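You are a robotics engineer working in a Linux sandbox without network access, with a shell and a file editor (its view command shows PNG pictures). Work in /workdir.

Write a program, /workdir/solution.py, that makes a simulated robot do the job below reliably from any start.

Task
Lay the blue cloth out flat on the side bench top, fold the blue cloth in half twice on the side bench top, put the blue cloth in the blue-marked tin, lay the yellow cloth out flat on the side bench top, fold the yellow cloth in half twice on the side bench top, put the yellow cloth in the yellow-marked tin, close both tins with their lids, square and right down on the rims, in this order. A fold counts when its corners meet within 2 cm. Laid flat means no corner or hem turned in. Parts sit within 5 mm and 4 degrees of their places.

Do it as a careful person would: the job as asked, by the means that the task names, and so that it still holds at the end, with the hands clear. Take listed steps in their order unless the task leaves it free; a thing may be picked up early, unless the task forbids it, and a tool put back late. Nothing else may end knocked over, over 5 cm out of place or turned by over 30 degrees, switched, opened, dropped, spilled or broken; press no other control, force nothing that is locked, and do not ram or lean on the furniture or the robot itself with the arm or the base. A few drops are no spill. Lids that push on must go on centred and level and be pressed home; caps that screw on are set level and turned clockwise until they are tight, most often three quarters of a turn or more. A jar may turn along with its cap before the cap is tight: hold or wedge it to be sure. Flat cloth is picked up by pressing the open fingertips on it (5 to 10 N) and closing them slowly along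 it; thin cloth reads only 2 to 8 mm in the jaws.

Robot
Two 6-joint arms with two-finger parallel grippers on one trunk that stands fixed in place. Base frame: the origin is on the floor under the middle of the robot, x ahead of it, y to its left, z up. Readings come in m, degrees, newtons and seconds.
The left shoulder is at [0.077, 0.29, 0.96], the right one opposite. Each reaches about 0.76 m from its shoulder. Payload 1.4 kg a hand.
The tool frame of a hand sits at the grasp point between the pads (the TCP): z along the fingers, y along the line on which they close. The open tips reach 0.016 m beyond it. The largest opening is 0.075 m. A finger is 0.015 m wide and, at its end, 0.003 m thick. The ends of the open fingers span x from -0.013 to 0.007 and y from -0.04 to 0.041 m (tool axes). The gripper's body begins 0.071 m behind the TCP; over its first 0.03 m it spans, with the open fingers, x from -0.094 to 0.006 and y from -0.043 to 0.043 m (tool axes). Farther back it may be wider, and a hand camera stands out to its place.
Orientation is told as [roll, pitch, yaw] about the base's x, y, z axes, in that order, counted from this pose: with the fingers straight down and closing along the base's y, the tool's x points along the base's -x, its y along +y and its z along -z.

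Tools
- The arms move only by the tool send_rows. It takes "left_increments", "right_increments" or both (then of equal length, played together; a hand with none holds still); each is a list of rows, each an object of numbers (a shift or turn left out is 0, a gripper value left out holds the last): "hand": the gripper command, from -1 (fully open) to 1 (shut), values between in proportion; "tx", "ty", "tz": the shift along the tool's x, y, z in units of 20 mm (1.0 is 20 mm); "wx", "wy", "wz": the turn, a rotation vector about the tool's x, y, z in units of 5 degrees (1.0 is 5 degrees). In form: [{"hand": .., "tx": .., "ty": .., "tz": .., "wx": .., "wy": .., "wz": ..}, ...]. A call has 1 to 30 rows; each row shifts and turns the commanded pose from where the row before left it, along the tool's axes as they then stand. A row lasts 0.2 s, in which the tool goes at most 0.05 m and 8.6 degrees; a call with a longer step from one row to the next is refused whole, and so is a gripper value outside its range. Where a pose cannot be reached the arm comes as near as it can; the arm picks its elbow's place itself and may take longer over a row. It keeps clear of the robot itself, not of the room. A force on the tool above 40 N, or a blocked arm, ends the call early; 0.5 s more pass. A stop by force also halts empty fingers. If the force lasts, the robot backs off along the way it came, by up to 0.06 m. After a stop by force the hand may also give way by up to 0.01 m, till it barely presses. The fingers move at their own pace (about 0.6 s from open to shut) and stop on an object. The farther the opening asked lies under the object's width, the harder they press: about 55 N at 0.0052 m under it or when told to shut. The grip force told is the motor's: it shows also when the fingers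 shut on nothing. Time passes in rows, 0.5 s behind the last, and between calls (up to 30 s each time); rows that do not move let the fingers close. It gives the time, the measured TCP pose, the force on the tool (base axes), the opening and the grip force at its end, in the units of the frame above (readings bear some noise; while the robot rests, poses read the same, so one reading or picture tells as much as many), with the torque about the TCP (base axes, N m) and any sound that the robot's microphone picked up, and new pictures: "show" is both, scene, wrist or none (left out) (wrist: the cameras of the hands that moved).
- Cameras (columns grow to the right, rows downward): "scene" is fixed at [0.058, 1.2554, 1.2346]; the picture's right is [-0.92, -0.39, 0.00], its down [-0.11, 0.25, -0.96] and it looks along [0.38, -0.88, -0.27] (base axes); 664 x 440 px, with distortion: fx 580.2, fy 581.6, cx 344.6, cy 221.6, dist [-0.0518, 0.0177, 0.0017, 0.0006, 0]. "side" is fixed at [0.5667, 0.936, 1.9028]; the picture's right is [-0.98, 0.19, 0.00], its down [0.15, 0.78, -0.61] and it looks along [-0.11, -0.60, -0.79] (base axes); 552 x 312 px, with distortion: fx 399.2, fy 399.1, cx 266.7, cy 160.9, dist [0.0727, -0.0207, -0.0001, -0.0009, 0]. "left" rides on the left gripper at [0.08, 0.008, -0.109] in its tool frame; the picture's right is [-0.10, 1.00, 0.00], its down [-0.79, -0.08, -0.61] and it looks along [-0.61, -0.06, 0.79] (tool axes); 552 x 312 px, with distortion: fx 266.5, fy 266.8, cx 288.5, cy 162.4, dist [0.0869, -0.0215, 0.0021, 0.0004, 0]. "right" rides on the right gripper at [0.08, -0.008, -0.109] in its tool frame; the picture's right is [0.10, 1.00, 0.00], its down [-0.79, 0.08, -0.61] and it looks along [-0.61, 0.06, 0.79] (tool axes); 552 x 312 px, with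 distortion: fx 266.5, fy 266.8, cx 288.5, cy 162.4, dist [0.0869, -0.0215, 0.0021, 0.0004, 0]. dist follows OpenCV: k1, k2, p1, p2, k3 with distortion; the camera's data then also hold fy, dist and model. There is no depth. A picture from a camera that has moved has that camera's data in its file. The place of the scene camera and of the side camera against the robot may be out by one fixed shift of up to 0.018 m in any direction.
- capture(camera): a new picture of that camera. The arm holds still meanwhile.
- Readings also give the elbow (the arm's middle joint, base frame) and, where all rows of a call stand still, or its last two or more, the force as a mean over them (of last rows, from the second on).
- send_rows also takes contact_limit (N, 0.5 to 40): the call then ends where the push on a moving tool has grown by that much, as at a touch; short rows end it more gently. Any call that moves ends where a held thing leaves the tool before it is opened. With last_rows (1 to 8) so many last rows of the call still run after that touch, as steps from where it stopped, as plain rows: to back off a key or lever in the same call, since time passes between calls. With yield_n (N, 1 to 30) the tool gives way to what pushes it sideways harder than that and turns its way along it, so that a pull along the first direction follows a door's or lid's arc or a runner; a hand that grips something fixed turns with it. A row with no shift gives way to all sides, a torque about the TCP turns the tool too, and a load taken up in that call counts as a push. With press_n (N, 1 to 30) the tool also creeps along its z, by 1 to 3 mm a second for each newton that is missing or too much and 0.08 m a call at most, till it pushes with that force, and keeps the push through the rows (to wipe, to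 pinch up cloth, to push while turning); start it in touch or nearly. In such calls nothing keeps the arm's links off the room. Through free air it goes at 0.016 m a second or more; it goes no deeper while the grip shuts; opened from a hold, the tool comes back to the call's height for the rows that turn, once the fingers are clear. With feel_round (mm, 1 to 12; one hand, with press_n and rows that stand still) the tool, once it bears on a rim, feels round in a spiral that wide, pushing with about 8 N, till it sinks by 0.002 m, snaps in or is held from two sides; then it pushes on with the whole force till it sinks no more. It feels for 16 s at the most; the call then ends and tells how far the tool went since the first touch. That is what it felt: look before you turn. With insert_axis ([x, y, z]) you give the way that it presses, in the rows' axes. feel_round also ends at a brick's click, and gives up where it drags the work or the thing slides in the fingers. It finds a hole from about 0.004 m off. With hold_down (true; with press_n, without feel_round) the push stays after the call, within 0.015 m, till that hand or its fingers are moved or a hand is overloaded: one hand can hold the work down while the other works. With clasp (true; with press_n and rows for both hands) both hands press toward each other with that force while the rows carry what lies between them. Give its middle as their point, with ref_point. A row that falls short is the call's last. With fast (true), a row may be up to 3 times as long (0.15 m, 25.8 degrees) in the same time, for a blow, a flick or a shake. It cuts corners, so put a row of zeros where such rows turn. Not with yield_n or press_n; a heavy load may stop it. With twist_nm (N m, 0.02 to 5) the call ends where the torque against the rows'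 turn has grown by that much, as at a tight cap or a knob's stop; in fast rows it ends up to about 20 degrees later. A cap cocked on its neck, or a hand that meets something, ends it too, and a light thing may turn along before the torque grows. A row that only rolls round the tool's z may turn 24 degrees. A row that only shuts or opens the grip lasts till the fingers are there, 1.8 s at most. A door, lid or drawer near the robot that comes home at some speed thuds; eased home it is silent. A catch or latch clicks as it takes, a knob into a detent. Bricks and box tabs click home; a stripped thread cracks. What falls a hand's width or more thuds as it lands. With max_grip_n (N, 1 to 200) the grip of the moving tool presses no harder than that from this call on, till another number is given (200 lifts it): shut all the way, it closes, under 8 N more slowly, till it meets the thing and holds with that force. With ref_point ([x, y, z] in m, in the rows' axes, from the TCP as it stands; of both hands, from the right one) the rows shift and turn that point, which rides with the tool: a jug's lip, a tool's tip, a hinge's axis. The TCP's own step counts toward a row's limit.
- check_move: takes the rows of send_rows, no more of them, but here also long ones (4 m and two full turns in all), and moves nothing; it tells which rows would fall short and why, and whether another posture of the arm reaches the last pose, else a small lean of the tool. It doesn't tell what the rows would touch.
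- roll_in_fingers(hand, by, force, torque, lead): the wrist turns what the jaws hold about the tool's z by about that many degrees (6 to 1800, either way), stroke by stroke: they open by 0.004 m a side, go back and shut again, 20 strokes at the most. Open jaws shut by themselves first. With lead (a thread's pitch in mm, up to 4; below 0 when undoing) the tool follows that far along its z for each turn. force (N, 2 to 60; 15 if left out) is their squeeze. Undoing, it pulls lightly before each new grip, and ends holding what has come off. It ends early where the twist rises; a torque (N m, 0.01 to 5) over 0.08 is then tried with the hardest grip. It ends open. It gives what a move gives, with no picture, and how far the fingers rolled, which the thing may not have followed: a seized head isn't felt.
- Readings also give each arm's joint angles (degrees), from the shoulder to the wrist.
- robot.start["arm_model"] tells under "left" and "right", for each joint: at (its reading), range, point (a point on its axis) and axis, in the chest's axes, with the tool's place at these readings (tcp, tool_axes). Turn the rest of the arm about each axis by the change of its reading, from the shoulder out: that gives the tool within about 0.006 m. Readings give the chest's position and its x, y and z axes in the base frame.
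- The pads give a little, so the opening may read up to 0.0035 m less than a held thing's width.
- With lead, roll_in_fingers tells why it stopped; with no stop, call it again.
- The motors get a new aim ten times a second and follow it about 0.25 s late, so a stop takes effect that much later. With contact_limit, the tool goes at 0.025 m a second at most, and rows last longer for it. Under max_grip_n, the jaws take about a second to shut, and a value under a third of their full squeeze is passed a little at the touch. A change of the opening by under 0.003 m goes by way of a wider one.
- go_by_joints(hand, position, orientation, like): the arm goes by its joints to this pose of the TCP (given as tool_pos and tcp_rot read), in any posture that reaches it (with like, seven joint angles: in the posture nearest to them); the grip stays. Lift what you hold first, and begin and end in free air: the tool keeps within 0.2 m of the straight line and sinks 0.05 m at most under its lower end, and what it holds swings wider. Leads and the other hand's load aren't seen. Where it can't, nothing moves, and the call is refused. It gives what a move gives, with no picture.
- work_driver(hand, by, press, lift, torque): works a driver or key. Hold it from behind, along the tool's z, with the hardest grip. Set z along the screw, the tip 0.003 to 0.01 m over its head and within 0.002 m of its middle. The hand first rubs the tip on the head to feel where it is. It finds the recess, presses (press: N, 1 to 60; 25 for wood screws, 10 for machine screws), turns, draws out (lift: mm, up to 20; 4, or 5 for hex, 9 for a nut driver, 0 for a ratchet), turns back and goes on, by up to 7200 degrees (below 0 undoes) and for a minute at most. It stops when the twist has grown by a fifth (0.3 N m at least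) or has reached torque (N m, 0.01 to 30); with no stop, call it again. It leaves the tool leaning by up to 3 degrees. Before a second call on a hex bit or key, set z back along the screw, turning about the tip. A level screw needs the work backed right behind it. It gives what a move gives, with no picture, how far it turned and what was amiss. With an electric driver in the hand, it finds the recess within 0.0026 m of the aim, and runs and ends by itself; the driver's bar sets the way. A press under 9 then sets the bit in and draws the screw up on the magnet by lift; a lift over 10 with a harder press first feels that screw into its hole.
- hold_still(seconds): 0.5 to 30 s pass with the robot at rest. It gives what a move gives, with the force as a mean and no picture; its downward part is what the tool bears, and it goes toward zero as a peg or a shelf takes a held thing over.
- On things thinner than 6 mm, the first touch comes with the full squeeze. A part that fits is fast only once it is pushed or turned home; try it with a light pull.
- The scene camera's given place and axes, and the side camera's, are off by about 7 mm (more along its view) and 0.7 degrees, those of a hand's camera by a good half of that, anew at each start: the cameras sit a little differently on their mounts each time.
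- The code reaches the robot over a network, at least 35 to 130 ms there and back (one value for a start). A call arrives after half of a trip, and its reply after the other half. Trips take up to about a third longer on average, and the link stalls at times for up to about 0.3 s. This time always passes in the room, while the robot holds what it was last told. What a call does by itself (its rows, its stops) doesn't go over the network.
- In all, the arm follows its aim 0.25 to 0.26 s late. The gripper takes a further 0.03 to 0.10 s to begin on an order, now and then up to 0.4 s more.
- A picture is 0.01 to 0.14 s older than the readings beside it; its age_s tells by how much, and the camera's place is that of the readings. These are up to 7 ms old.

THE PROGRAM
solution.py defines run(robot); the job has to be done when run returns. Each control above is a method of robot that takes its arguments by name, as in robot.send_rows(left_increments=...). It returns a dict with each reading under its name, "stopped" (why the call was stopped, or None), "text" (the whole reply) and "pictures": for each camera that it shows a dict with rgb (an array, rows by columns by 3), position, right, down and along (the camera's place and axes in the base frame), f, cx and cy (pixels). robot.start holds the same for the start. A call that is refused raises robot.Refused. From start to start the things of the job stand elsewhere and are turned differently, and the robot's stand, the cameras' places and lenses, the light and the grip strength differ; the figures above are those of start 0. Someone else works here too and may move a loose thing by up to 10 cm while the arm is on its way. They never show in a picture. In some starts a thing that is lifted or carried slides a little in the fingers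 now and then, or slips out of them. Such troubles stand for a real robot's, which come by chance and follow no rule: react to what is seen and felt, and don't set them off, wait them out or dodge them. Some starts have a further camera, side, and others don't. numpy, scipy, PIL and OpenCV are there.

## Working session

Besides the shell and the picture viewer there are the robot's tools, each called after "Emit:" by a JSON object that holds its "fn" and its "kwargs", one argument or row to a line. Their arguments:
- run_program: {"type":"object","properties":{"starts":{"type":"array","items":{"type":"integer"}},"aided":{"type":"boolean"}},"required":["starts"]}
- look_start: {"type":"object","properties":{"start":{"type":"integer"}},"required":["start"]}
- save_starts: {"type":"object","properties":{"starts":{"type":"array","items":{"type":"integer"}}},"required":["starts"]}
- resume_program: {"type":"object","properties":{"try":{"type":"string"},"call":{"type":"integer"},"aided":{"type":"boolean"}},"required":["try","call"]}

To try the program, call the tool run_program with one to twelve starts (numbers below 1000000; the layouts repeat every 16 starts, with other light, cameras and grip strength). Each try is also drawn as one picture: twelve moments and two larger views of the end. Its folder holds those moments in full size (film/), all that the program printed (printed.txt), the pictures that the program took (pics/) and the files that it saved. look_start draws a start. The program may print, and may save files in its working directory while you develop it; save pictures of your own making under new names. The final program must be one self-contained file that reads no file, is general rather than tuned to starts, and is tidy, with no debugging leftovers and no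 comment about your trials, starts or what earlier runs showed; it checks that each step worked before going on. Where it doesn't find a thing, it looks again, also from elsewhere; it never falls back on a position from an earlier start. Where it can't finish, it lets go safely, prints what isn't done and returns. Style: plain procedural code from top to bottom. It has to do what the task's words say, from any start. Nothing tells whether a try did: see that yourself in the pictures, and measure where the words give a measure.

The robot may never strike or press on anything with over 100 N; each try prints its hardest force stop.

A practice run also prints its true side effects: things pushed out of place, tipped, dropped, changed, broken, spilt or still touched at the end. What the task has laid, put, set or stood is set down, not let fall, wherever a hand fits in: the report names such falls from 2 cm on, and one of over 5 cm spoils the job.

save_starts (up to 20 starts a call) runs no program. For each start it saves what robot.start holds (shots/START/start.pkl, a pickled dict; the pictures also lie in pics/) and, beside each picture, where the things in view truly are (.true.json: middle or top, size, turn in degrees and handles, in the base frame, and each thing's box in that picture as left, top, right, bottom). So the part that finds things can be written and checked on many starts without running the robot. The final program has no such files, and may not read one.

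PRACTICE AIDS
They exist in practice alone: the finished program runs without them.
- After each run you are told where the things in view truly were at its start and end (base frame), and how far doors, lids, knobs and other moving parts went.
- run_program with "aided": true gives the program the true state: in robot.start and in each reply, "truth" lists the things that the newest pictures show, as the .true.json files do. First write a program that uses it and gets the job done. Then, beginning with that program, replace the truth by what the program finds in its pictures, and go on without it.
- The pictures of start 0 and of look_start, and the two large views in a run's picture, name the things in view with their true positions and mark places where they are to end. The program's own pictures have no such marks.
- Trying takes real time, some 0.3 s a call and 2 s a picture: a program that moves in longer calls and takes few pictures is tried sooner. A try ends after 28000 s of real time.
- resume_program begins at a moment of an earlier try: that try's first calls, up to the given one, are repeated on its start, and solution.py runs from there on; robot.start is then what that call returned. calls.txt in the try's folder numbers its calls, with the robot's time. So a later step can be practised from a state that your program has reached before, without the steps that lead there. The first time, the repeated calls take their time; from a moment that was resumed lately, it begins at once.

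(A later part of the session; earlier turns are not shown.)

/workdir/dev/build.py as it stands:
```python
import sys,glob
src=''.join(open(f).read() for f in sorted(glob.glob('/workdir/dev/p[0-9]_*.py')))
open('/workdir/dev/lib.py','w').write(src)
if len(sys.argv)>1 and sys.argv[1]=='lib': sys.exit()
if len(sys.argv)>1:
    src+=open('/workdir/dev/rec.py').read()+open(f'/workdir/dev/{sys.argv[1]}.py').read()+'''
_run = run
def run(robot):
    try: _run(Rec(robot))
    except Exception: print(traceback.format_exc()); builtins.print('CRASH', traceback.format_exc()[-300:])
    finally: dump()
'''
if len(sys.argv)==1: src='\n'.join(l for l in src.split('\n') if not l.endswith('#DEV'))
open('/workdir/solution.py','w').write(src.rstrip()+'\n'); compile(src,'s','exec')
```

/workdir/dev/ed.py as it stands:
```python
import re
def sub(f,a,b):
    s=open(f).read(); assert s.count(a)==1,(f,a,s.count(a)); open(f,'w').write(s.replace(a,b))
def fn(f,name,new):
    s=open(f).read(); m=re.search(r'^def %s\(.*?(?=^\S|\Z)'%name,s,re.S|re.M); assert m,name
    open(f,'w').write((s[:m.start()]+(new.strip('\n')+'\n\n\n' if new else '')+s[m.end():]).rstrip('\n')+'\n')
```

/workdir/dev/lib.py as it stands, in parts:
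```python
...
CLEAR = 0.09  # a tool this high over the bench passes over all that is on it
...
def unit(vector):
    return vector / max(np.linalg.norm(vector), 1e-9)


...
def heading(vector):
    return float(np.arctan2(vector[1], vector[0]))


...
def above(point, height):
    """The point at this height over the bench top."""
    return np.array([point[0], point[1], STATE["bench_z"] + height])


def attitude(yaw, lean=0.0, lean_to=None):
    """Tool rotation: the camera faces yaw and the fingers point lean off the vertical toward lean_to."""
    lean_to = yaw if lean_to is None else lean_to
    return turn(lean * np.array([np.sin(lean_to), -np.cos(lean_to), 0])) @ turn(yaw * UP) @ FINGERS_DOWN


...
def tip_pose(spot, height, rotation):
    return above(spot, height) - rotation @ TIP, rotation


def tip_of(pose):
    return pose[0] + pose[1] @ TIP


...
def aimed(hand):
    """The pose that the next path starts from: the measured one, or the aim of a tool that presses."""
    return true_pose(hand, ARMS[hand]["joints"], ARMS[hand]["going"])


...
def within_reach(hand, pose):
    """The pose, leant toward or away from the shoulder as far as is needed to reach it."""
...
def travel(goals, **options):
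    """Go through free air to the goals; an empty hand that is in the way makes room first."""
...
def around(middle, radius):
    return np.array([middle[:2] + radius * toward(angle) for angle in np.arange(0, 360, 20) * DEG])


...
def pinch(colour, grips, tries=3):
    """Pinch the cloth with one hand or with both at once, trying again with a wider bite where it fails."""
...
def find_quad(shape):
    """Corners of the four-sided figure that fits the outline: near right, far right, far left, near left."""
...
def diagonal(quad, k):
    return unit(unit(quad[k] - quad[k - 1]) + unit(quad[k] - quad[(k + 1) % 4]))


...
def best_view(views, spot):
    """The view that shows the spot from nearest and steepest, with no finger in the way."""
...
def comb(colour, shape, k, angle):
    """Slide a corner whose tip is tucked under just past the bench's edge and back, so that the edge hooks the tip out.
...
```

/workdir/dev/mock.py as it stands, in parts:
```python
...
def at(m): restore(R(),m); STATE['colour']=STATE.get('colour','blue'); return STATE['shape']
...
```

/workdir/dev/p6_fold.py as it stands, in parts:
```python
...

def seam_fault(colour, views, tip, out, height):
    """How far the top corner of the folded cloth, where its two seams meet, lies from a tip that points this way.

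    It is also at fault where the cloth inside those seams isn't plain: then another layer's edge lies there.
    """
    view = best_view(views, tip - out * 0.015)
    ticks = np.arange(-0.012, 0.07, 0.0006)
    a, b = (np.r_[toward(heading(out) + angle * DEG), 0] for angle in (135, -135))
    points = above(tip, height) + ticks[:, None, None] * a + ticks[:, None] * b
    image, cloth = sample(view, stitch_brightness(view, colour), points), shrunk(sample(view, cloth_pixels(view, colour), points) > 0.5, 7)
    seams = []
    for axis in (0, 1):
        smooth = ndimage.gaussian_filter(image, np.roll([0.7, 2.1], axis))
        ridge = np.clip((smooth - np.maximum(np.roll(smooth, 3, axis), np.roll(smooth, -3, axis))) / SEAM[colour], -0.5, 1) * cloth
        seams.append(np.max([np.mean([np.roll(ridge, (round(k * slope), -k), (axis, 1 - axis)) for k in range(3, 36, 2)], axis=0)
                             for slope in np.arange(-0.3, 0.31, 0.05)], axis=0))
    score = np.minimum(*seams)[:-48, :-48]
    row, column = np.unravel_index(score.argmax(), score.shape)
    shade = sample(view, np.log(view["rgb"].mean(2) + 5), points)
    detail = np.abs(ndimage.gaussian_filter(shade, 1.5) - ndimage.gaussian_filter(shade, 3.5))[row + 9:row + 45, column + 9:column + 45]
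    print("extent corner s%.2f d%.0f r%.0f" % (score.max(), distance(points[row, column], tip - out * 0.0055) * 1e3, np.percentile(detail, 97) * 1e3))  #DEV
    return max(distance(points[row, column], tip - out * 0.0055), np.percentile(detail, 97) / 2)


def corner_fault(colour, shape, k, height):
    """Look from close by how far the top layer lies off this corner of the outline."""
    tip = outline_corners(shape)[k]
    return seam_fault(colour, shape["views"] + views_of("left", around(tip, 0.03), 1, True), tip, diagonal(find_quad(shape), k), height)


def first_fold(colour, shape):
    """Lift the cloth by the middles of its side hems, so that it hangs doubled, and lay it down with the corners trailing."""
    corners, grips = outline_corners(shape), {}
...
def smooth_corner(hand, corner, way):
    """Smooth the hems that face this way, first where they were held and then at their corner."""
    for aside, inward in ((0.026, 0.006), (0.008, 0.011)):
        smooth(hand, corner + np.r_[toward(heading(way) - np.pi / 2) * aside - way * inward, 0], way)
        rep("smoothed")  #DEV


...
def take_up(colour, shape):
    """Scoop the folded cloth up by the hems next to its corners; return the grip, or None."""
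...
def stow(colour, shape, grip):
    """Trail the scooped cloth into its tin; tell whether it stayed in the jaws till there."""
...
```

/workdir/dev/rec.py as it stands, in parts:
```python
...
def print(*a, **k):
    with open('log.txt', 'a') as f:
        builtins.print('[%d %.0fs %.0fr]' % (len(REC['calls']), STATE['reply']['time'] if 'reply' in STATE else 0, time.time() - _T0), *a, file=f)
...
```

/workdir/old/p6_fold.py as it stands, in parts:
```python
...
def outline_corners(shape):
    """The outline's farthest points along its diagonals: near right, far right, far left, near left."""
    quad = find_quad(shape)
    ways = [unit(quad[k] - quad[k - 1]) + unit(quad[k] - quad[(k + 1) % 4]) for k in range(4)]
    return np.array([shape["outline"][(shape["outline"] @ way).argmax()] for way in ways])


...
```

```bash
cd /workdir/dev; python3 - <<'E'
from ed import *
import re
s=open('p6_fold.py').read()
s=re.sub(r'    seam_fault\(colour, views \+ views_of\("right".*\n','',s)
open('p6_fold.py','w').write(s)
sub('p6_fold.py','''def seam_fault(colour, views, tip, out, height):
    """How far the top corner of the folded cloth, where its two seams meet, lies from a tip that points this way.

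    It is also at fault where the cloth inside those seams isn't plain: then another layer's edge lies there.
    """
    view = best_view(views, tip - out * 0.015)
''','''def corner_fault(colour, shape, k, height):
    """Look from close by how far the top layer's corner, where its two seams meet, lies from this corner of the outline.

    It is also at fault where the cloth inside those seams isn't plain: then another layer's edge lies there.
    """
    tip, out = outline_corners(shape)[k], diagonal(find_quad(shape), k)
    view = best_view(shape["views"] + views_of("left", around(tip, 0.03), 1, True), tip - out * 0.015)
''')
sub('p6_fold.py','''def corner_fault(colour, shape, k, height):
    """Look from close by how far the top layer lies off this corner of the outline."""
    tip = outline_corners(shape)[k]
    return seam_fault(colour, shape["views"] + views_of("left", around(tip, 0.03), 1, True), tip, diagonal(find_quad(shape), k), height)


''','')
sub('p6_fold.py','''np.roll(ridge, (round(k * slope), -k), (axis, 1 - axis)) for k in range(3, 36, 2)''','''np.roll(ridge, (round(n * slope), -n), (axis, 1 - axis)) for n in range(3, 36, 2)''')
E
grep -n "seam_fault\|STATE\[\"corner\"\]" p*.py; python3 build.py x_all
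cat > /tmp/q2.py <<'E'
sh=at('087_start3/mark_245.pkl'); corners=find_quad(sh)
print(travel({"left": within_reach("left", tip_pose(corners[3], CLEAR, attitude(heading(corners[2] - corners[3]))))}))
smooth_corner("left", above(corners[3], 0.003), unit(corners[3] - corners[0])); print(tip_of(aimed('left')),corners[3])
locate_tins=lambda:0; scoop=lambda h,c,g:pinch(c,{h:g},1)
g=take_up('blue',sh); print(stow('blue',sh,g))
views_of=lambda *a:[]
print(corner_fault('blue',sh,3,.008))
sh=at('085_start40/mark_731.pkl'); print(first_fold('yellow',sh))
sh=at('085_start40/mark_731.pkl')
for k in range(4): print(k, comb('yellow',sh,k,140))
E
python3 mock.py < /tmp/q2.py 2>&1 | tail -50; cat O
```

```text
[0 465s 0r] smoothed no truth
[0 475s 0r] smooth gap 70.0 tilt 1.6 outer -0,1.0 inner 70,3.0 F -0,-0 T 0.00
[0 477s 0r] smoothed no truth
[0 477s 0r] [0.344 0.05  0.784] [0.335 0.096]
[0 489s 0r] rock right gap 53.0 tilt -0.5 outer -53,1.2 inner 0,0.7 F -0,0 T -0.01
[0 490s 0r] rock right gap 53.0 tilt 4.9 outer -53,-1.3 inner -0,3.2 F -0,0 T -0.01
[0 490s 0r] NOTE tilt -0.3
[0 492s 0r] rock right gap 53.0 tilt 1.9 outer -53,0.1 inner 0,1.8 F -0,0 T -0.01
[0 500s 0r]   pinch right [0.38 0.09] yaw -9 lean 15 corner 0 off nan gap 2.0 tilt 5.7 outer -1,-0.1 inner 1,0.1 F -0,0 T -0.01
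[0 514s 0r] in no truth
[0 517s 0r] off no truth
[0 528s 0r] smooth gap 70.0 tilt 1.6 outer 0,4.0 inner 70,6.0 F -0,0 T -0.01
[0 529s 0r] smoothed no truth
[0 539s 0r] smooth gap 70.0 tilt 1.6 outer 0,4.0 inner 70,6.0 F -0,0 T -0.01
[0 541s 0r] smoothed no truth
[0 541s 0r] stowed no truth
[0 541s 0r] tin [ 401. -211.]
[0 541s 0r] True
[0 541s 0r] extent corner s0.96 d18 r13
[0 541s 0r] 0.018313552106116012
[0 1396s 0r] rock left gap 42.0 tilt -2.7 outer -42,1.0 inner 0,-1.0 F -2,-1 T 0.03
[0 1396s 0r] rock right gap 42.0 tilt -2.7 outer -42,1.0 inner 0,-1.0 F -1,0 T -0.03
[0 1397s 0r] rock left gap 42.0 tilt 2.7 outer -42,-1.0 inner 0,1.0 F -2,-1 T 0.03
[0 1397s 0r] rock right gap 42.0 tilt 2.7 outer -42,-1.0 inner 0,1.0 F -1,0 T -0.03
[0 1397s 0r] NOTE tilt -0.0
[0 1397s 0r] NOTE tilt -0.0
[0 1399s 0r] rock left gap 42.0 tilt 0.0 outer -42,-0.0 inner 0,-0.0 F -2,-1 T 0.03
[0 1399s 0r] rock right gap 42.0 tilt 0.0 outer -42,-0.0 inner 0,-0.0 F -1,0 T -0.03
[0 1405s 1r]   pinch left [0.38 0.23] yaw -83 lean 15 corner 0 off nan gap 2.0 tilt 0.0 outer -1,-0.0 inner 1,-0.0 F -2,-1 T 0.03
[0 1405s 1r]   pinch right [ 0.41 -0.01] yaw 98 lean 15 corner 0 off nan gap 2.0 tilt 0.0 outer -1,-0.0 inner 1,-0.0 F -1,0 T -0.03
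[0 1421s 1r] taut at 0.308 of 0.308
[0 1430s 1r] fold1 no truth
[0 1430s 1r] True
[0 1381s 6r] comb 0 swing -12 lead right cost 64 -21.0 near 168
[0 1430s 6r] NOTE brushed  1,-0.0 F -0,0 
[0 1432s 6r] 0 True
[0 1432s 10r] comb 1 swing -102 lead right cost 61 -21.0 near 168
[0 1485s 10r] NOTE brushed  1,-0.0 F -0,0 
[0 1487s 10r] 1 True
[0 1487s 14r] comb 2 swing 88 lead left cost 71 -21.0 near 168
[0 1508s 14r] LEEWAY right -42.55625621278394 ['comb', 'slide', 'move', 'play']
[0 1514s 14r] LEEWAY right -42.55625621418676 ['comb', 'slide', 'move', 'play']
[0 1519s 14r] LEEWAY right -42.55625621278394 ['comb', 'slide', 'move', 'play']
[0 1526s 14r] LEEWAY right -42.556256214888165 ['comb', 'slide', 'move', 'play']
[0 1537s 14r] NOTE brushed  1,-0.0 F -2,-1
[0 1539s 14r] 2 True
[0 1539s 20r] comb 3 swing -3 lead left cost 68 -21.0 near 168
[0 1583s 20r] NOTE brushed  1,-0.0 F -2,-1
[0 1585s 20r] 3 True

#!/usr/bin/env python3
import sys,re
for s in sys.argv[2:]:
    out='== '+s
    for l in open(f'/workdir/runs/{sys.argv[1]}_start{s}/log.txt'):
        m=re.match(r'\[(\d+) (\d+)s \d+r\] *(.*)',l)
        if not m: out+='\n'+l.rstrip() if 'Error' in l else ''; continue
        t=re.sub(r'\[ +','[',re.sub(r' +',' ',re.sub(r'\.(?=[ \]])','',m[3]))).replace('-0 ','0 ')
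        if t.startswith('state'):
            a=float(t.split()[2]); out+=('\n' if a>.78 else ' |')+'%s S%.0f'%(int(m[1])+1,a*100)+(' z'+t.split(' z ')[1] if a>.78 else '')
        elif t.startswith('flat?'):
            g=re.findall(r'\[(.*?)\]',t); out+=' w%d a[%s] g[%s]'%(max(map(int,g[0].split())),g[1],g[2])
        elif t.startswith('plan'): out+=' P%s/%.0f'%(t.split()[2].replace('-1','-').replace('1','+'),float(t.split()[4]))
        elif "isn't where" in t: out+=' IS'+''.join(x[0] for x in t.split()[-2:])
        elif t.startswith('stroked'): out+=' str'
        elif t.startswith('pinch '): out+=' '+t.split()[1][0]+t.split('gap ')[1].split()[0]
        elif t=='laid': out+=' L'
        elif t.startswith('comb'): out+=' comb'+t.split()[1]
        elif t.startswith(('fold1','drawn','smoothed')): out+='\n   '+t.split(' top')[0]
        elif t.startswith(('no stance','extent','left behind','in tin','laid back','COLOUR','lid corners','NOTE','not done','all steps')): out+=' '+t.replace('extent','E').replace('left behind','LB')
        elif 'cut short' in t and 'left the tool' not in t: out+=' CUT'+('F' if 'force' in t else 'R')
    print(out)
```

```bash
cd /workdir/dev; cat p1_arm.py p4_hold.py
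```

```text
"""Lay out two cloths, fold each twice, put each in its tin and close the tins.

A pose is (position, rotation matrix) of a tool in the base frame. Lengths are in
metres and angles in radians.
"""
import itertools

import cv2
import numpy as np
from scipy import ndimage
from scipy.optimize import least_squares
from scipy.spatial.transform import Rotation

DEG = np.pi / 180
HANDS = ("left", "right")
OTHER = {"left": "right", "right": "left"}
SIDE = {"left": 1, "right": -1}
COLOURS = ("blue", "yellow")
UP = np.array([0.0, 0.0, 1.0])
FINGERS_DOWN = np.diag([-1.0, 1.0, -1.0])
OPEN = 0.075
TIP = np.array([0.002, 0.0, 0.014])  # between the fingertips, tool frame

# Joints: heading, shoulder, elbow, wrist pitch, wrist swing, roll.
JOINT_LOW = np.array([-140, -60, 42, -70, -84, -113]) * DEG  # a straighter elbow follows badly
JOINT_HIGH = np.array([140, 112, 155, 99, 84, 113]) * DEG
JOINT_FRICTION = np.array([0.25, 1.3, 0.85, 0.6, 0.65, 0.65]) * DEG
JOINT_PLAY = np.array([0.16, 0.08, 0.03, 0.03, 0.12, 0.15]) * DEG
JOINT_SAG = 0.07 * DEG  # per N m
JOINT_STIFFNESS = np.array([80, 80, 80, 12, 12, 12])  # N m per radian

# Balls (tool x, y, z, radius) that enclose a gripper with its camera.
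HAND_BALLS = np.array([[-0.004, 0, 0.0, 0.016], [-0.03, 0.028, -0.046, 0.014], [-0.03, -0.028, -0.046, 0.014],
                       [-0.084, 0.034, -0.072, 0.013], [-0.084, -0.034, -0.072, 0.013],
                       [-0.003, 0.036, -0.084, 0.012], [-0.003, -0.036, -0.084, 0.012], [-0.044, 0, -0.09, 0.035],
                       [-0.042, 0, -0.14, 0.033], [0.085, 0, -0.117, 0.018], [0.035, 0, -0.119, 0.012]])
ARM_ROOM = 0.028  # to be kept between the arms
CLEAR = 0.09  # a tool this high over the bench passes over all that is on it

ARMS = {}   # per hand: geometry, calibration and the state of its command
STATE = {}  # the robot, its last reply and what is known of the bench


# ---------------------------------------------------------------- geometry

def turn(vector):
    return cv2.Rodrigues(np.asarray(vector, float))[0]


def turn_of(matrix):
    return Rotation.from_matrix(matrix).as_rotvec()


def unit(vector):
    return vector / max(np.linalg.norm(vector), 1e-9)


def distance(a, b):
    return float(np.linalg.norm(np.asarray(a)[:2] - np.asarray(b)[:2]))


def heading(vector):
    return float(np.arctan2(vector[1], vector[0]))


def toward(angle):
    return np.array([np.cos(angle), np.sin(angle)])


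def wrap(angle, period=2 * np.pi):
    return (angle + period / 2) % period - period / 2


def above(point, height):
    """The point at this height over the bench top."""
    return np.array([point[0], point[1], STATE["bench_z"] + height])


def attitude(yaw, lean=0.0, lean_to=None):
    """Tool rotation: the camera faces yaw and the fingers point lean off the vertical toward lean_to."""
    lean_to = yaw if lean_to is None else lean_to
    return turn(lean * np.array([np.sin(lean_to), -np.cos(lean_to), 0])) @ turn(yaw * UP) @ FINGERS_DOWN


def yaw_of(rotation):
    return wrap(heading(rotation[:, 1]) - np.pi / 2)


def tip_pose(spot, height, rotation):
    return above(spot, height) - rotation @ TIP, rotation


def tip_of(pose):
    return pose[0] + pose[1] @ TIP


def leant(pose, lean, lean_to):
    """The pose tilted about its fingertips, so that the fingers point more toward lean_to."""
    rotation = turn(lean * np.array([np.sin(lean_to), -np.cos(lean_to), 0])) @ pose[1]
    return tip_of(pose) - rotation @ TIP, rotation


# ---------------------------------------------------------------- arm model

def read_pose(reply, hand):
    rotation = Rotation.from_euler("xyz", reply[hand + "_tcp_rot"], degrees=True).as_matrix()
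    return np.array(reply[hand + "_tool_pos"]), rotation @ FINGERS_DOWN


def set_up(robot):
    STATE.clear()
    STATE.update(robot=robot, reply=robot.start, bench_z=robot.start["chest position"][2] - 0.23, far=np.inf,
                 tins={}, lids={}, closed=[], cloths={}, chance=np.random.default_rng(0))
    for hand in HANDS:
        model = robot.start["arm_model"][hand]
        point, axis = np.array(model["point"]), np.array(model["axis"])
        wrist = point[5] + axis[5] * ((point[6] - point[5]) @ axis[5])
        ARMS[hand] = dict(
            base=np.r_[point[0][:2], point[1][2]] + robot.start["chest position"],
            links=[distance(point[1], point[0]), np.linalg.norm(point[3] - point[1]),
                   np.linalg.norm(point[4] - point[3]), np.linalg.norm(wrist - point[4])],
            tcp=np.array(model["tool_axes"]) @ (model["tcp"] - wrist),
            offset=np.zeros(6), shift=np.zeros(3), lens_shift=np.zeros(3), lens_turn=np.zeros(3),
            command=read_pose(robot.start, hand), bias=np.zeros(6), going=np.zeros(6), gap=OPEN, adrift=False)
        ARMS[hand]["joints"] = solve(hand, ARMS[hand]["command"])


def chain(hand, joints):
    """Places of shoulder, elbow and both wrist joints, and the tool's pose, of the ideal arm."""
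    arm = ARMS[hand]
    frame = turn(joints[0] * UP)
    places = [arm["base"] + frame[:, 0] * arm["links"][0]]
    for k in (1, 2, 3):
        frame = frame @ turn([0, joints[k], 0])
        places.append(places[-1] + frame[:, 2] * arm["links"][k])
    frame = frame @ turn([joints[4], 0, 0]) @ turn(joints[5] * UP)
    return np.array(places), (places[-1] + frame @ arm["tcp"], frame)


def solve(hand, pose):
    """Joint angles of the ideal arm for a pose; the elbow is straight where the pose is too far."""
    arm = ARMS[hand]
    out, upper, fore, drop = arm["links"]
    wrist = pose[0] - pose[1] @ arm["tcp"] - arm["base"]
    local = turn(-heading(wrist) * UP) @ pose[1]
    pitch = np.arctan2(local[0, 2], local[2, 2]) % (2 * np.pi)
    r, z = np.hypot(wrist[0], wrist[1]) - out - drop * np.sin(pitch), wrist[2] - drop * np.cos(pitch)
    bend = np.arccos(np.clip((r * r + z * z - upper ** 2 - fore ** 2) / (2 * upper * fore), -1, 1))
    lift = np.arctan2(r, z) - np.arctan2(fore * np.sin(bend), upper + fore * np.cos(bend))
    return np.array([heading(wrist), lift, bend, pitch - lift - bend,
                     -np.arcsin(np.clip(local[1, 2], -1, 1)), np.arctan2(local[1, 0], local[1, 1])])


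def give(hand, joints, force):
    """How far the joints give when the fingertips push with this force."""
    tips = [tip_of(chain(hand, joints + 0.001 * step)[1]) for step in np.vstack([np.zeros(6), np.eye(6)])]
    return (np.array(tips[1:]) - tips[0]) @ force / 0.001 / JOINT_STIFFNESS


def sag(hand, joints):
    """How far the pitch joints give under the arm's own weight."""
    reach = np.array(ARMS[hand]["links"][1:]) * np.sin(np.cumsum(joints[1:4])) * [31, 19, 23]
    return JOINT_SAG * np.r_[0, np.cumsum(reach[::-1])[::-1], 0, 0]


def true_pose(hand, joints, going):
    """Where the tool really is at these joint readings, by the calibration."""
    arm = ARMS[hand]
    position, rotation = chain(hand, joints + arm["offset"] + sag(hand, joints) - JOINT_PLAY * going)[1]
    return position + arm["shift"], rotation


def joints_for(hand, pose):
    """The joint readings at which the tool really is at this pose."""
    joints = solve(hand, (pose[0] - ARMS[hand]["shift"], pose[1])) - ARMS[hand]["offset"]
    return joints - sag(hand, joints)


def measured(hand):
    return true_pose(hand, solve(hand, read_pose(STATE["reply"], hand)), ARMS[hand]["going"])


def aimed(hand):
    """The pose that the next path starts from: the measured one, or the aim of a tool that presses."""
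    return true_pose(hand, ARMS[hand]["joints"], ARMS[hand]["going"])


def ball_centres(pose):
    return pose[0] + HAND_BALLS[:, :3] @ pose[1].T


def off_plate(hand, pose):
    """The room between the gripper and the plate that carries the arms, and the direction in which it grows."""
    x, y, z = (ball_centres(pose) - ARMS[hand]["base"]).T
    ways = np.c_[np.maximum(x - 0.124, 0), 0 * y, z - np.clip(z, -0.174, -0.102)]
    room = np.linalg.norm(ways, axis=1) - HAND_BALLS[:, 3]
    return room.min(), unit(ways[room.argmin()])


def leeway(hand, pose):
    """The smallest angle by which the joints stay in range and the gripper off the trunk, wall and bench."""
    joints = joints_for(hand, pose)
    ideal = chain(hand, joints)[1]
    x, y, z = (ball_centres(ideal) - ARMS[hand]["base"]).T
    foot = np.sqrt(x * x + y * y + np.maximum(z, 0) ** 2) - 0.075
    x, _, z = ball_centres(pose).T
    bench = np.r_[1, z[1:] - min(STATE["bench_z"], z[0] - 0.012)]
    room = min(np.min([foot, STATE["far"] - x, bench] - HAND_BALLS[:, 3]), off_plate(hand, ideal)[0])
    return min((joints - JOINT_LOW).min(), (JOINT_HIGH - joints).min(), room / 0.35)


def balls(hand, pose):
    """Centres and radii of balls that enclose the gripper, wrist and forearm."""
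    places = chain(hand, solve(hand, pose))[0]
    motor = places[3] + np.r_[unit((places[3] - places[0])[:2]) * 0.05, 0]
    centres = np.vstack([ball_centres(pose), motor, places[3], places[2],
                         0.7 * places[2] + 0.3 * places[1], 0.4 * places[2] + 0.6 * places[1], places[1]])
    return centres, np.r_[HAND_BALLS[:, 3], 0.04, 0.035, 0.05, 0.055, 0.04, 0.065]


def clearance(poses):
    """The room between the two arms; a hand that is not named stays where it is."""
    (a, ra), (b, rb) = (balls(hand, poses.get(hand) or aimed(hand)) for hand in HANDS)
    return (np.linalg.norm(a[:, None] - b, axis=2) - ra[:, None] - rb).min()


# ---------------------------------------------------------------- motion

def steps_between(a, b, stride, swing=6 * DEG):
    return int(np.ceil(max(np.linalg.norm(b[0] - a[0]) / stride, np.linalg.norm(turn_of(a[1].T @ b[1])) / swing, 1)))


def straight(a, b, count):
    """count poses from a (left out) to b."""
    swing = turn_of(a[1].T @ b[1])
    return [(a[0] + (b[0] - a[0]) * k / count, a[1] @ turn(swing * k / count)) for k in range(1, count + 1)]


def command_for(hand, pose, force):
    """The command that takes the tool on to pose and pushes with the force there; every joint is led by its friction."""
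    arm = ARMS[hand]
    joints = joints_for(hand, pose)
    change = joints + JOINT_PLAY * arm["going"] - arm["joints"]
    arm["going"] = np.clip(arm["going"] + change / (0.12 * DEG), -1, 1)
    arm["joints"] = joints + JOINT_PLAY * arm["going"]
    led = arm["joints"] + arm["bias"] + JOINT_FRICTION * arm["going"]
    if force.any():
        led += give(hand, joints, force)
    command = chain(hand, np.clip(led, JOINT_LOW - np.array([2, 2, 25, 2, 2, 2]) * DEG, JOINT_HIGH + 2 * DEG))[1]
    room, way = off_plate(hand, command)
    return command[0] + way * max(0.003 - room, 0), command[1]


def row_to(hand, command, gap):
    position, rotation = ARMS[hand]["command"]
    values = np.r_[rotation.T @ (command[0] - position) / 0.02, turn_of(rotation.T @ command[1]) / (5 * DEG),
                   np.clip(1 - 2 * gap / OPEN, -1, 1)]
    ARMS[hand].update(command=command, gap=gap)
    return dict(zip(("tx", "ty", "tz", "wx", "wy", "wz", "hand"), map(float, values.round(6))))


def cut_short():
    """Why the last call didn't take the tools to their aims, or None."""
    return STATE["reply"]["stopped"] or ("out of reach" if "out of reach" in STATE["reply"]["text"] else None)


def take_reading(hand):
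    """Learn how far the resting arm lies off its command; start afresh if the command was cut short."""
    arm = ARMS[hand]
    pose = read_pose(STATE["reply"], hand)
    arm["joints"] = solve(hand, pose)
    arm["bias"] = solve(hand, arm["command"]) - arm["joints"] - JOINT_FRICTION * arm["going"]
    if cut_short() or np.abs(arm["bias"]).max() > 6 * DEG:
        arm.update(command=pose, bias=np.zeros(6), going=np.zeros(6), adrift=True)


def item(values, k):
    values = np.atleast_1d(values)
    return values[min(k, len(values) - 1)]


def play(paths, gaps=None, push=0, slants=None, rest=0, free=True, **options):
    """Run the hands along paths of poses, one pose a row.

    Each hand's gap, and the downward push in newtons, is one value or one for each pose.
    A hand's slant is the sideways force (x, y) for each newton of push.
    free says that nothing holds the tools back at the end. Returns False if the robot stopped early.
    """
    count = max(len(path) for path in paths.values())
    rows = {hand: [] for hand in paths}
    for k in range(count + rest):
        commands = {hand: command_for(hand, path[min(k, len(path) - 1)], item(push, k) * np.r_[(slants or {}).get(hand, [0, 0]), -1])
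                    for hand, path in paths.items()}
        parts = max(steps_between(ARMS[hand]["command"], commands[hand], 0.049, 8.4 * DEG) for hand in paths)
        for hand in paths:
            gap = item((gaps or {}).get(hand, ARMS[hand]["gap"]), k)
            for part in straight(ARMS[hand]["command"], commands[hand], parts):
                rows[hand].append(row_to(hand, part, gap))
    for first in range(0, len(next(iter(rows.values()))), 30):
        batch = {hand + "_increments": rows[hand][first:first + 30] for hand in paths}
        STATE["reply"] = STATE["robot"].send_rows(**batch, **options)
        if cut_short():
            print("move cut short:", cut_short())  #DEV
            break
    if free or cut_short():
        for hand in HANDS if STATE["reply"]["stopped"] else paths:  # a stop halts both arms
            take_reading(hand)
    return not cut_short()


def move(goals, stride=0.035, **options):
    """Move the tools in straight lines; they arrive together."""
    count = max(steps_between(aimed(hand), goal, stride) for hand, goal in goals.items())
    return play({hand: straight(aimed(hand), goal, count) for hand, goal in goals.items()}, **options)


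def settle(goals, within=0.001):
    """Correct what friction has left of the way to the goals."""
    for _ in range(3):
        off = {hand: goal for hand, goal in goals.items() if steps_between(measured(hand), goal, within, within * 8) > 1}
        if not off:
            break
        move(off, rest=2)


def rise(hands, height, **options):
    """Lift the tools straight up to at least this height over the bench, leaning as the wrists need it."""
    goals = {}
    for hand in hands:
        position, rotation = measured(hand)
        if position[2] < STATE["bench_z"] + height - 0.005:
            goals[hand] = within_reach(hand, (above(position, height), rotation))
    return move(goals, **options) if goals else True


def within_reach(hand, pose):
    """The pose, leant toward or away from the shoulder as far as is needed to reach it."""
    tried = []
    for lean in sorted(range(-40, 80, 2), key=abs):
        option = leant(pose, lean * DEG, heading(pose[0] - ARMS[hand]["base"]))
        tried.append((leeway(hand, option), option))
        if tried[-1][0] > DEG:
            break
    return max(tried, key=lambda each: each[0])[1]


def apart(poses):
    """The poses within reach; two hands lean away from each other as far as they need to."""
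    way = heading(tip_of(poses["right"]) - tip_of(poses["left"])) if len(poses) == 2 else 0
< truncated lines 350-489 >
...d + "_finger_gap"]


def holds(hand):
    return opening(hand) > 0.0004


def follow_edge(hand, colour, grip):
    """Look, and shift the grip's target and mask to where the cloth's edge shows now; tell whether it was found."""
    view, level = look(hand), np.dstack([grip["points"], np.full(grip["mask"].shape, STATE["bench_z"] + 0.001)])
    own, bare = (sample(view, mask, level) > 0.5 for mask in cloth_and_ground(view, colour))
    off = np.linalg.norm(grip["points"] - grip["target"], axis=2)
    if grip["mask"][off < 0.025].all():
        return (bare & shrunk(grip["mask"], 15)).sum() < 300
    seen = (own * 0.6 - bare) * np.exp(-(off / 0.03) ** 2)
    area = np.pad(grip["mask"] * 2.0 - 1, 35, mode="edge")
    score = cv2.matchTemplate(area.astype(np.float32), seen.astype(np.float32), cv2.TM_CCORR) / (np.abs(seen).sum() + 30)
    shifts = 35 - np.indices(score.shape)
    best = (score - 0.004 * np.hypot(*shifts)).argmax()
    shift = shifts.reshape(2, -1)[:, best]
    print("   follow", shift, "%.2f" % score.flat[best])  #DEV
    mask = ndimage.shift(grip["mask"], shift, order=0, mode="nearest")
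    grip.update(target=grip["target"] + shift * MAP_STEP, mask=grown(mask, 15) & ~bare & (mask | own))
    return score.flat[best] > 0.45


def fit_bite(hand, grip, planned):
    """Put the bite at the grip's target, or nearer to the planned place if the hand has no room there; tell whether it fits."""
    for part in (0, 0.3, 0.6, 1):
        bite = find_bite(dict(grip, target=grip["target"] + (planned - grip["target"]) * part), grip["mask"])
        for lean in (0, 4, -4, 8, 12) if bite else ():
            option = dict(grip, bite=bite, rotation=leant((UP, grip["rotation"]), lean * DEG, grip["yaw"])[1])
            if all(has_room(hand, closing_pose(option, 0, height), 0.006) for height in (0, 0.03)):
                grip.update(option)
                return True
    return False


def approach(hand, colour, grip):
    """Look at the place from close by and bring the open fingertips just over it."""
    rotation, spot = grip["rotation"], np.mean(grip["bite"], axis=0)
    lookouts = [within_reach(hand, tip_pose(spot - back * toward(grip["yaw"]), 0.058, rotation)) for back in (0.03, 0.015, 0)]
    lookout = next((pose for pose in lookouts if has_room(hand, pose)), lookouts[-1])
    if not (travel({hand: within_reach(hand, tip_pose(spot, 0.08, rotation))}, gaps={hand: OPEN}) and move({hand: lookout}, rest=2)):
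        return False
    found = follow_edge(hand, colour, grip)
    if not (found and fit_bite(hand, grip, spot)):
        print("the cloth isn't where it was seen", found, find_bite(grip, grip["mask"]) is not None)  #DEV
        rise([hand], CLEAR)
        return False
    high, low = closing_pose(grip, 0, 0.05), closing_pose(grip, 0, grip["hover"])
    play({hand: straight(aimed(hand), high, 2) + straight(high, low, 3)}, gaps={hand: distance(*grip["bite"])}, rest=2)
    settle({hand: low}, 0.0015)
    return not cut_short()


def rock(grips, push):
    """Rock the pressing hands from one fingertip on to the other, and tilt them so that both bear; in a scoop the inner one bears more."""
    def tilt(*angles):
        return play({hand: [closing_pose(dict(grip, tilt=grip["tilt"] + angle * DEG), 0) for angle in angles]
                     for hand, grip in grips.items()}, push=push, rest=2, free=False)

    heights = []
    for angles in ((-1.5, -3.5, -3.5, -2.7), (-1, 1, 2.7)):
        if not tilt(*angles):
            return False
        heights.append({hand: tip_of(measured(hand))[2] for hand in grips})
        [print("rock", hand, fingers(hand, grip["bite"][1], unit(grip["bite"][1] - grip["bite"][0]))) for hand, grip in grips.items()]  #DEV
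    for hand, grip in grips.items():
        grip["tilt"] += (heights[0][hand] - heights[1][hand]) / distance(*grip["bite"]) - 0.3 * DEG * bool(grip["layers"])
        print("NOTE tilt %.1f" % (grip["tilt"] / DEG))  #DEV
    done = tilt(1, -0.8, -0.8, 0)  #DEV
    [print("rock", hand, fingers(hand, grip["bite"][1], unit(grip["bite"][1] - grip["bite"][0]))) for hand, grip in grips.items()]; return done  #DEV
    return tilt(1, -0.8, -0.8, 0)


def shut_on(grips):
    """Press the fingertips down and shut them slowly; return the hands that got nothing, open and lifted again."""
    push = max(grip["push"] for grip in grips.values())
    slants = {hand: 0.25 * unit(grip["bite"][1] - grip["bite"][0]) for hand, grip in grips.items() if grip["layers"]}
    widths = {hand: distance(*grip["bite"]) for hand, grip in grips.items()}
    steps = int(min(widths.values()) / 0.0035)  # the jaws don't follow shorter ones
    parts = np.delete(np.linspace(0, 1, steps + 1), -2).repeat(2)
    for attempt in range(10):  # a ply that slides in the closing jaws ends the call
        count, level = 1 if attempt else 5, attempt or not all(grip["rock"] for grip in grips.values())
        done = play({hand: straight(aimed(hand), closing_pose(grip, parts[0]), count) for hand, grip in grips.items()},
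                    push=[0] * count + [push / 2, push], rest=3, free=False) and (level or rock(grips, push))
        paths = {hand: [closing_pose(grip, part) for part in parts] for hand, grip in grips.items()}
        done = done and play(paths, {hand: widths[hand] * (1 - parts) for hand in grips}, push, slants, rest=2, free=False)
        if done or "left the tool" not in cut_short():
            break
        for hand in grips:
            ARMS[hand]["gap"] = opening(hand)
        parts = parts[parts >= min([1] + [1 - (opening(hand) - 0.003) / widths[hand] for hand in grips])]
    [DEV(hand, grips[hand]) for hand in grips]  #DEV
    STATE["wedged"] = max(map(opening, grips)) > WEDGED
    done = done and move({hand: here(hand, 0.01) for hand in grips}, stride=0.005, rest=3)
    for hand, grip in list(grips.items()) * 3:
        if done and grip["layers"] and opening(hand) > WEDGED:
            print("wedged", opening(hand), STATE["reply"][hand + "_gripper_force"])  #DEV
            play({hand: paths[hand][-1:] * 5 + [closing_pose(grip, 1, 0.009)]},
                 {hand: [0] * 2 + [0.016] * 7 + [0.012, 0.008, 0.004, 0]}, rest=10, free=False)
    missed = [hand for hand in grips if not (done and holds(hand))]
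    if missed:
        move({hand: closing_pose(grips[hand], 1, 0.012) for hand in missed}, gaps={hand: PINCH_GAP for hand in missed}, rest=2)
        rise(missed, 0.06, stride=0.02)
    return missed


def pinch(colour, grips, tries=3):
    """Pinch the cloth with one hand or with both at once, trying again with a wider bite where it fails."""
    missed = list(grips)
    for _ in range(tries):
        if not all(approach(hand, colour, grips[hand]) for hand in missed):
            return False
        missed = shut_on({hand: grips[hand] for hand in missed})
        if not missed:
            return all(holds(hand) for hand in grips)
        for hand in missed:
            grips[hand]["gap"] += 0.007
    return False


def release(shifts, gap=PINCH_GAP, push=0.0):
    """Open the fingers while the hands shift, which smooths the pinched cloth out."""
    play({hand: [aimed(hand)] * 2 + straight(aimed(hand), (aimed(hand)[0] + np.r_[shift, 0], aimed(hand)[1]), 10)
          for hand, shift in shifts.items()},
         gaps={hand: np.r_[0, np.linspace(0, gap, 10)] for hand in shifts}, push=[push / 2, push], rest=1, free=False)


def carry(route, stride=0.025, free=False, **options):
    """Move the hands in step through a list of their poses; tell whether they still hold cloth."""
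    paths = {hand: [] for hand in route[0]}
    last = {hand: aimed(hand) for hand in paths}
    for goals in map(apart, route):
        count = max(steps_between(last[hand], goals[hand], stride) for hand in paths)
        for poses in zip(*(straight(last[hand], goals[hand], count) for hand in paths)):
            for hand, pose in apart(dict(zip(paths, poses))).items():
                paths[hand].append(pose)
        last = goals
    return play(paths, free=free, **options) and all(holds(hand) for hand in paths)


def here(hand, height, shift=0.0):
    """The hand's present pose, with the fingertips at this height and shifted."""
    return tip_pose(tip_of(aimed(hand))[:2] + shift, height, aimed(hand)[1])


def work_spot(colour, depth=CLOTH, wanted=0.02):
    """The middle of a place for cloth of this depth: near the robot, between the tins and the other cloth."""
    x = max(STATE["near"] + 0.04 + depth / 2, ARMS["left"]["base"][0] + 0.345)
    lowest = max(tin[1] for tin in STATE["tins"].values()) + TIN / 2 + CLOTH / 2 + 0.045
    y = max(wanted, lowest + 0.035)
    for other, outline in STATE["cloths"].items():
        beside = outline[np.abs(outline[:, 0] - x) < depth / 2 + 0.04]
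        if other != colour and len(beside):
            y = min(y, beside[:, 1].min() - CLOTH / 2 - 0.04)
    return np.array([x, max(y, lowest)])


def set_down(colour):
    """Lower cloth that the hands may still hold on to the free part of the bench and let go."""
    shut = [hand for hand in HANDS if ARMS[hand]["gap"] == 0]
    if not shut:
        return
    tips = np.array([tip_of(measured(hand)) for hand in shut])
    if any(holds(hand) for hand in shut):
        if tips[:, 2].max() > STATE["bench_z"] + 0.1:
            shift = work_spot(colour) - tips[:, :2].mean(0)
            carry([{hand: here(hand, 0.22, shift) for hand in shut}])
        carry([{hand: here(hand, 0.02) for hand in shut}])
    release({hand: np.zeros(2) for hand in shut})
    rise(shut, 0.08, stride=0.02)


# ---------------------------------------------------------------- holding an edge with both hands

def jaws(grip):
    """Where the fingertips meet."""
    return tip_of(closing_pose(grip, 1))[:2]


def tilted_away(hand, grips):
    """The pose in which a hand that holds its grip leaves room for the other one, whose place it has dragged closer; or None."""
    grip, other = grips[hand], grips[OTHER[hand]]
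    between = unit(jaws(other) - jaws(grip))
    for spare, lean, way in itertools.product((0.02, 0.003), range(0, 57, 8), (heading(between), -SIDE[hand] * np.pi / 2)):
        pose = within_reach(hand, leant(closing_pose(grip, 1, 0.006), lean * DEG, way))
        if leeway(hand, pose) > 0 and clear_of_tins(pose) and all(
                clearance({hand: pose, OTHER[hand]: tip_pose(jaws(other) - between * 0.022, height, other["rotation"])}) > ARM_ROOM + spare
                for height in (0, 0.04, 0.08)):
            return pose
    return None


def plan_hold(shape, edges, gap):
    """The best grips on the two ends of one of the edges (cost, end, end, shortfall), or None.

    The edge is to be turned to run along y. Then the hands have the plan's rotations, and the edge
    faces along x (way +1) or against it (way -1). Jaws that close along the corners' diagonals leave the fewest waves.
    """
    options, known = [], {}
    for cost, first, last, shortfall in edges:
        for ends, shift in (((first, last), shortfall / 2), ((last, first), -shortfall / 2)):
            twist = wrap(np.pi / 2 - heading(ends[0] - ends[1]))
            way = 1 if cross(ends[0] - ends[1], shape["middle"] - ends[1]) > 0 else -1
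            if abs(twist) > 115 * DEG:
                continue
            keys = [(hand, *end) for hand, end in zip(HANDS, ends)]
            for key in set(keys) - set(known):
                known[key] = find_grips(key[0], shape, np.array(key[1:]), gap)
            for pair in itertools.product(*(known[key] for key in keys)):
                wanted = np.array([grip["yaw"] + twist for grip in pair])
                yaws = np.clip(wanted, -55 * DEG, 55 * DEG)
                effort = (2 * abs(wanted - yaws) + 1.2 * abs(yaws - np.array([-45, 45]) * way * DEG)).sum()
                options.append(dict(cost=cost + (effort + sum(grip["cost"] for grip in pair) + abs(twist)) / 2,
                                    grips=dict(zip(HANDS, pair)), yaws=yaws, way=way, shift=shift))
    for plan in sorted(options, key=lambda plan: plan["cost"])[:400]:
        for first in sorted(HANDS, key=lambda hand: -distance(jaws(plan["grips"][hand]), ARMS[hand]["base"])):
            if pose := tilted_away(first, plan["grips"]):
                return dict(plan, first=first, waiting=pose, line=toward(np.pi / 2), rotations=dict(zip(HANDS, map(attitude, plan["yaws"]))))
    return None


def pinch_both(colour, plan):
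    """Pinch with both hands at once, or one after the other where they are too close for that."""
    grips, first = plan["grips"], plan["first"]
    if all(clearance({hand: closing_pose(grip, 0, 0.018 if hand == first else height) for hand, grip in grips.items()})
           > ARM_ROOM + 0.016 for height in (0.018, 0.08)):
        return pinch(colour, {hand: grips[hand] for hand in (first, OTHER[first])})
    return pinch(colour, {first: grips[first]}) and carry([{first: plan["waiting"]}]) and pinch(colour, {OTHER[first]: grips[OTHER[first]]})


def span():
    return distance(*(tip_of(measured(hand)) for hand in HANDS))


def edge_at(plan, middle, height):
    """Poses of the hands that hold the edge along the plan's line, with its middle there."""
    return {hand: tip_pose(middle + SIDE[hand] * plan["line"] * plan["width"] / 2, height, plan["rotations"][hand]) for hand in HANDS}


def hang(plan, middle, height):
    """Lift the pinched edge to this place, turn it to run along the plan's line and pull it taut."""
    plan["width"] = span()
    first, last = {hand: here(hand, 0.05) for hand in HANDS}, edge_at(plan, middle + overhang(plan), height)
    route = [first]
    for k, poses in enumerate(zip(*(straight(first[hand], last[hand], 4) for hand in HANDS))):
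        left, right = (tip_of(pose)[:2] for pose in poses)
        route.append({hand: tip_pose((left + right) / 2 + SIDE[hand] * unit(left - right) * plan["width"] / 2,
                                     max(height * (0.55, 0.8, 0.95, 1)[k], 0.13), pose[1]) for hand, pose in zip(HANDS, poses)})
    if not carry(route, rest=3):
        return False
    while plan["width"] < 1.3 * CLOTH and span() > plan["width"] - 0.01:
        plan["width"] += 0.013
        if not carry([edge_at(plan, middle + overhang(plan), height)], stride=0.004, rest=2):
            return False
    print("taut at %.3f of %.3f" % (span(), plan["width"]))  #DEV
    plan["width"] = span() + 0.004
    return True


def overhang(plan):
    """The shift that keeps a long held edge away from the tins."""
    return np.array([0, max(plan["width"] - CLOTH, 0) / 2])


def slip_off(shifts):
    """Open the fingers just above the cloth, so that scooped hems unfold, and draw the hands outward and up."""
    move({hand: here(hand, 0.014, shift * 0.3) for hand, shift in shifts.items()}, gaps={hand: 0.022 for hand in shifts},
         stride=0.004, rest=2, free=False)
    move({hand: within_reach(hand, here(hand, 0.035, shift * 0.7)) for hand, shift in shifts.items()}, stride=0.01, free=False)
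    rise(shifts, 0.08)
```

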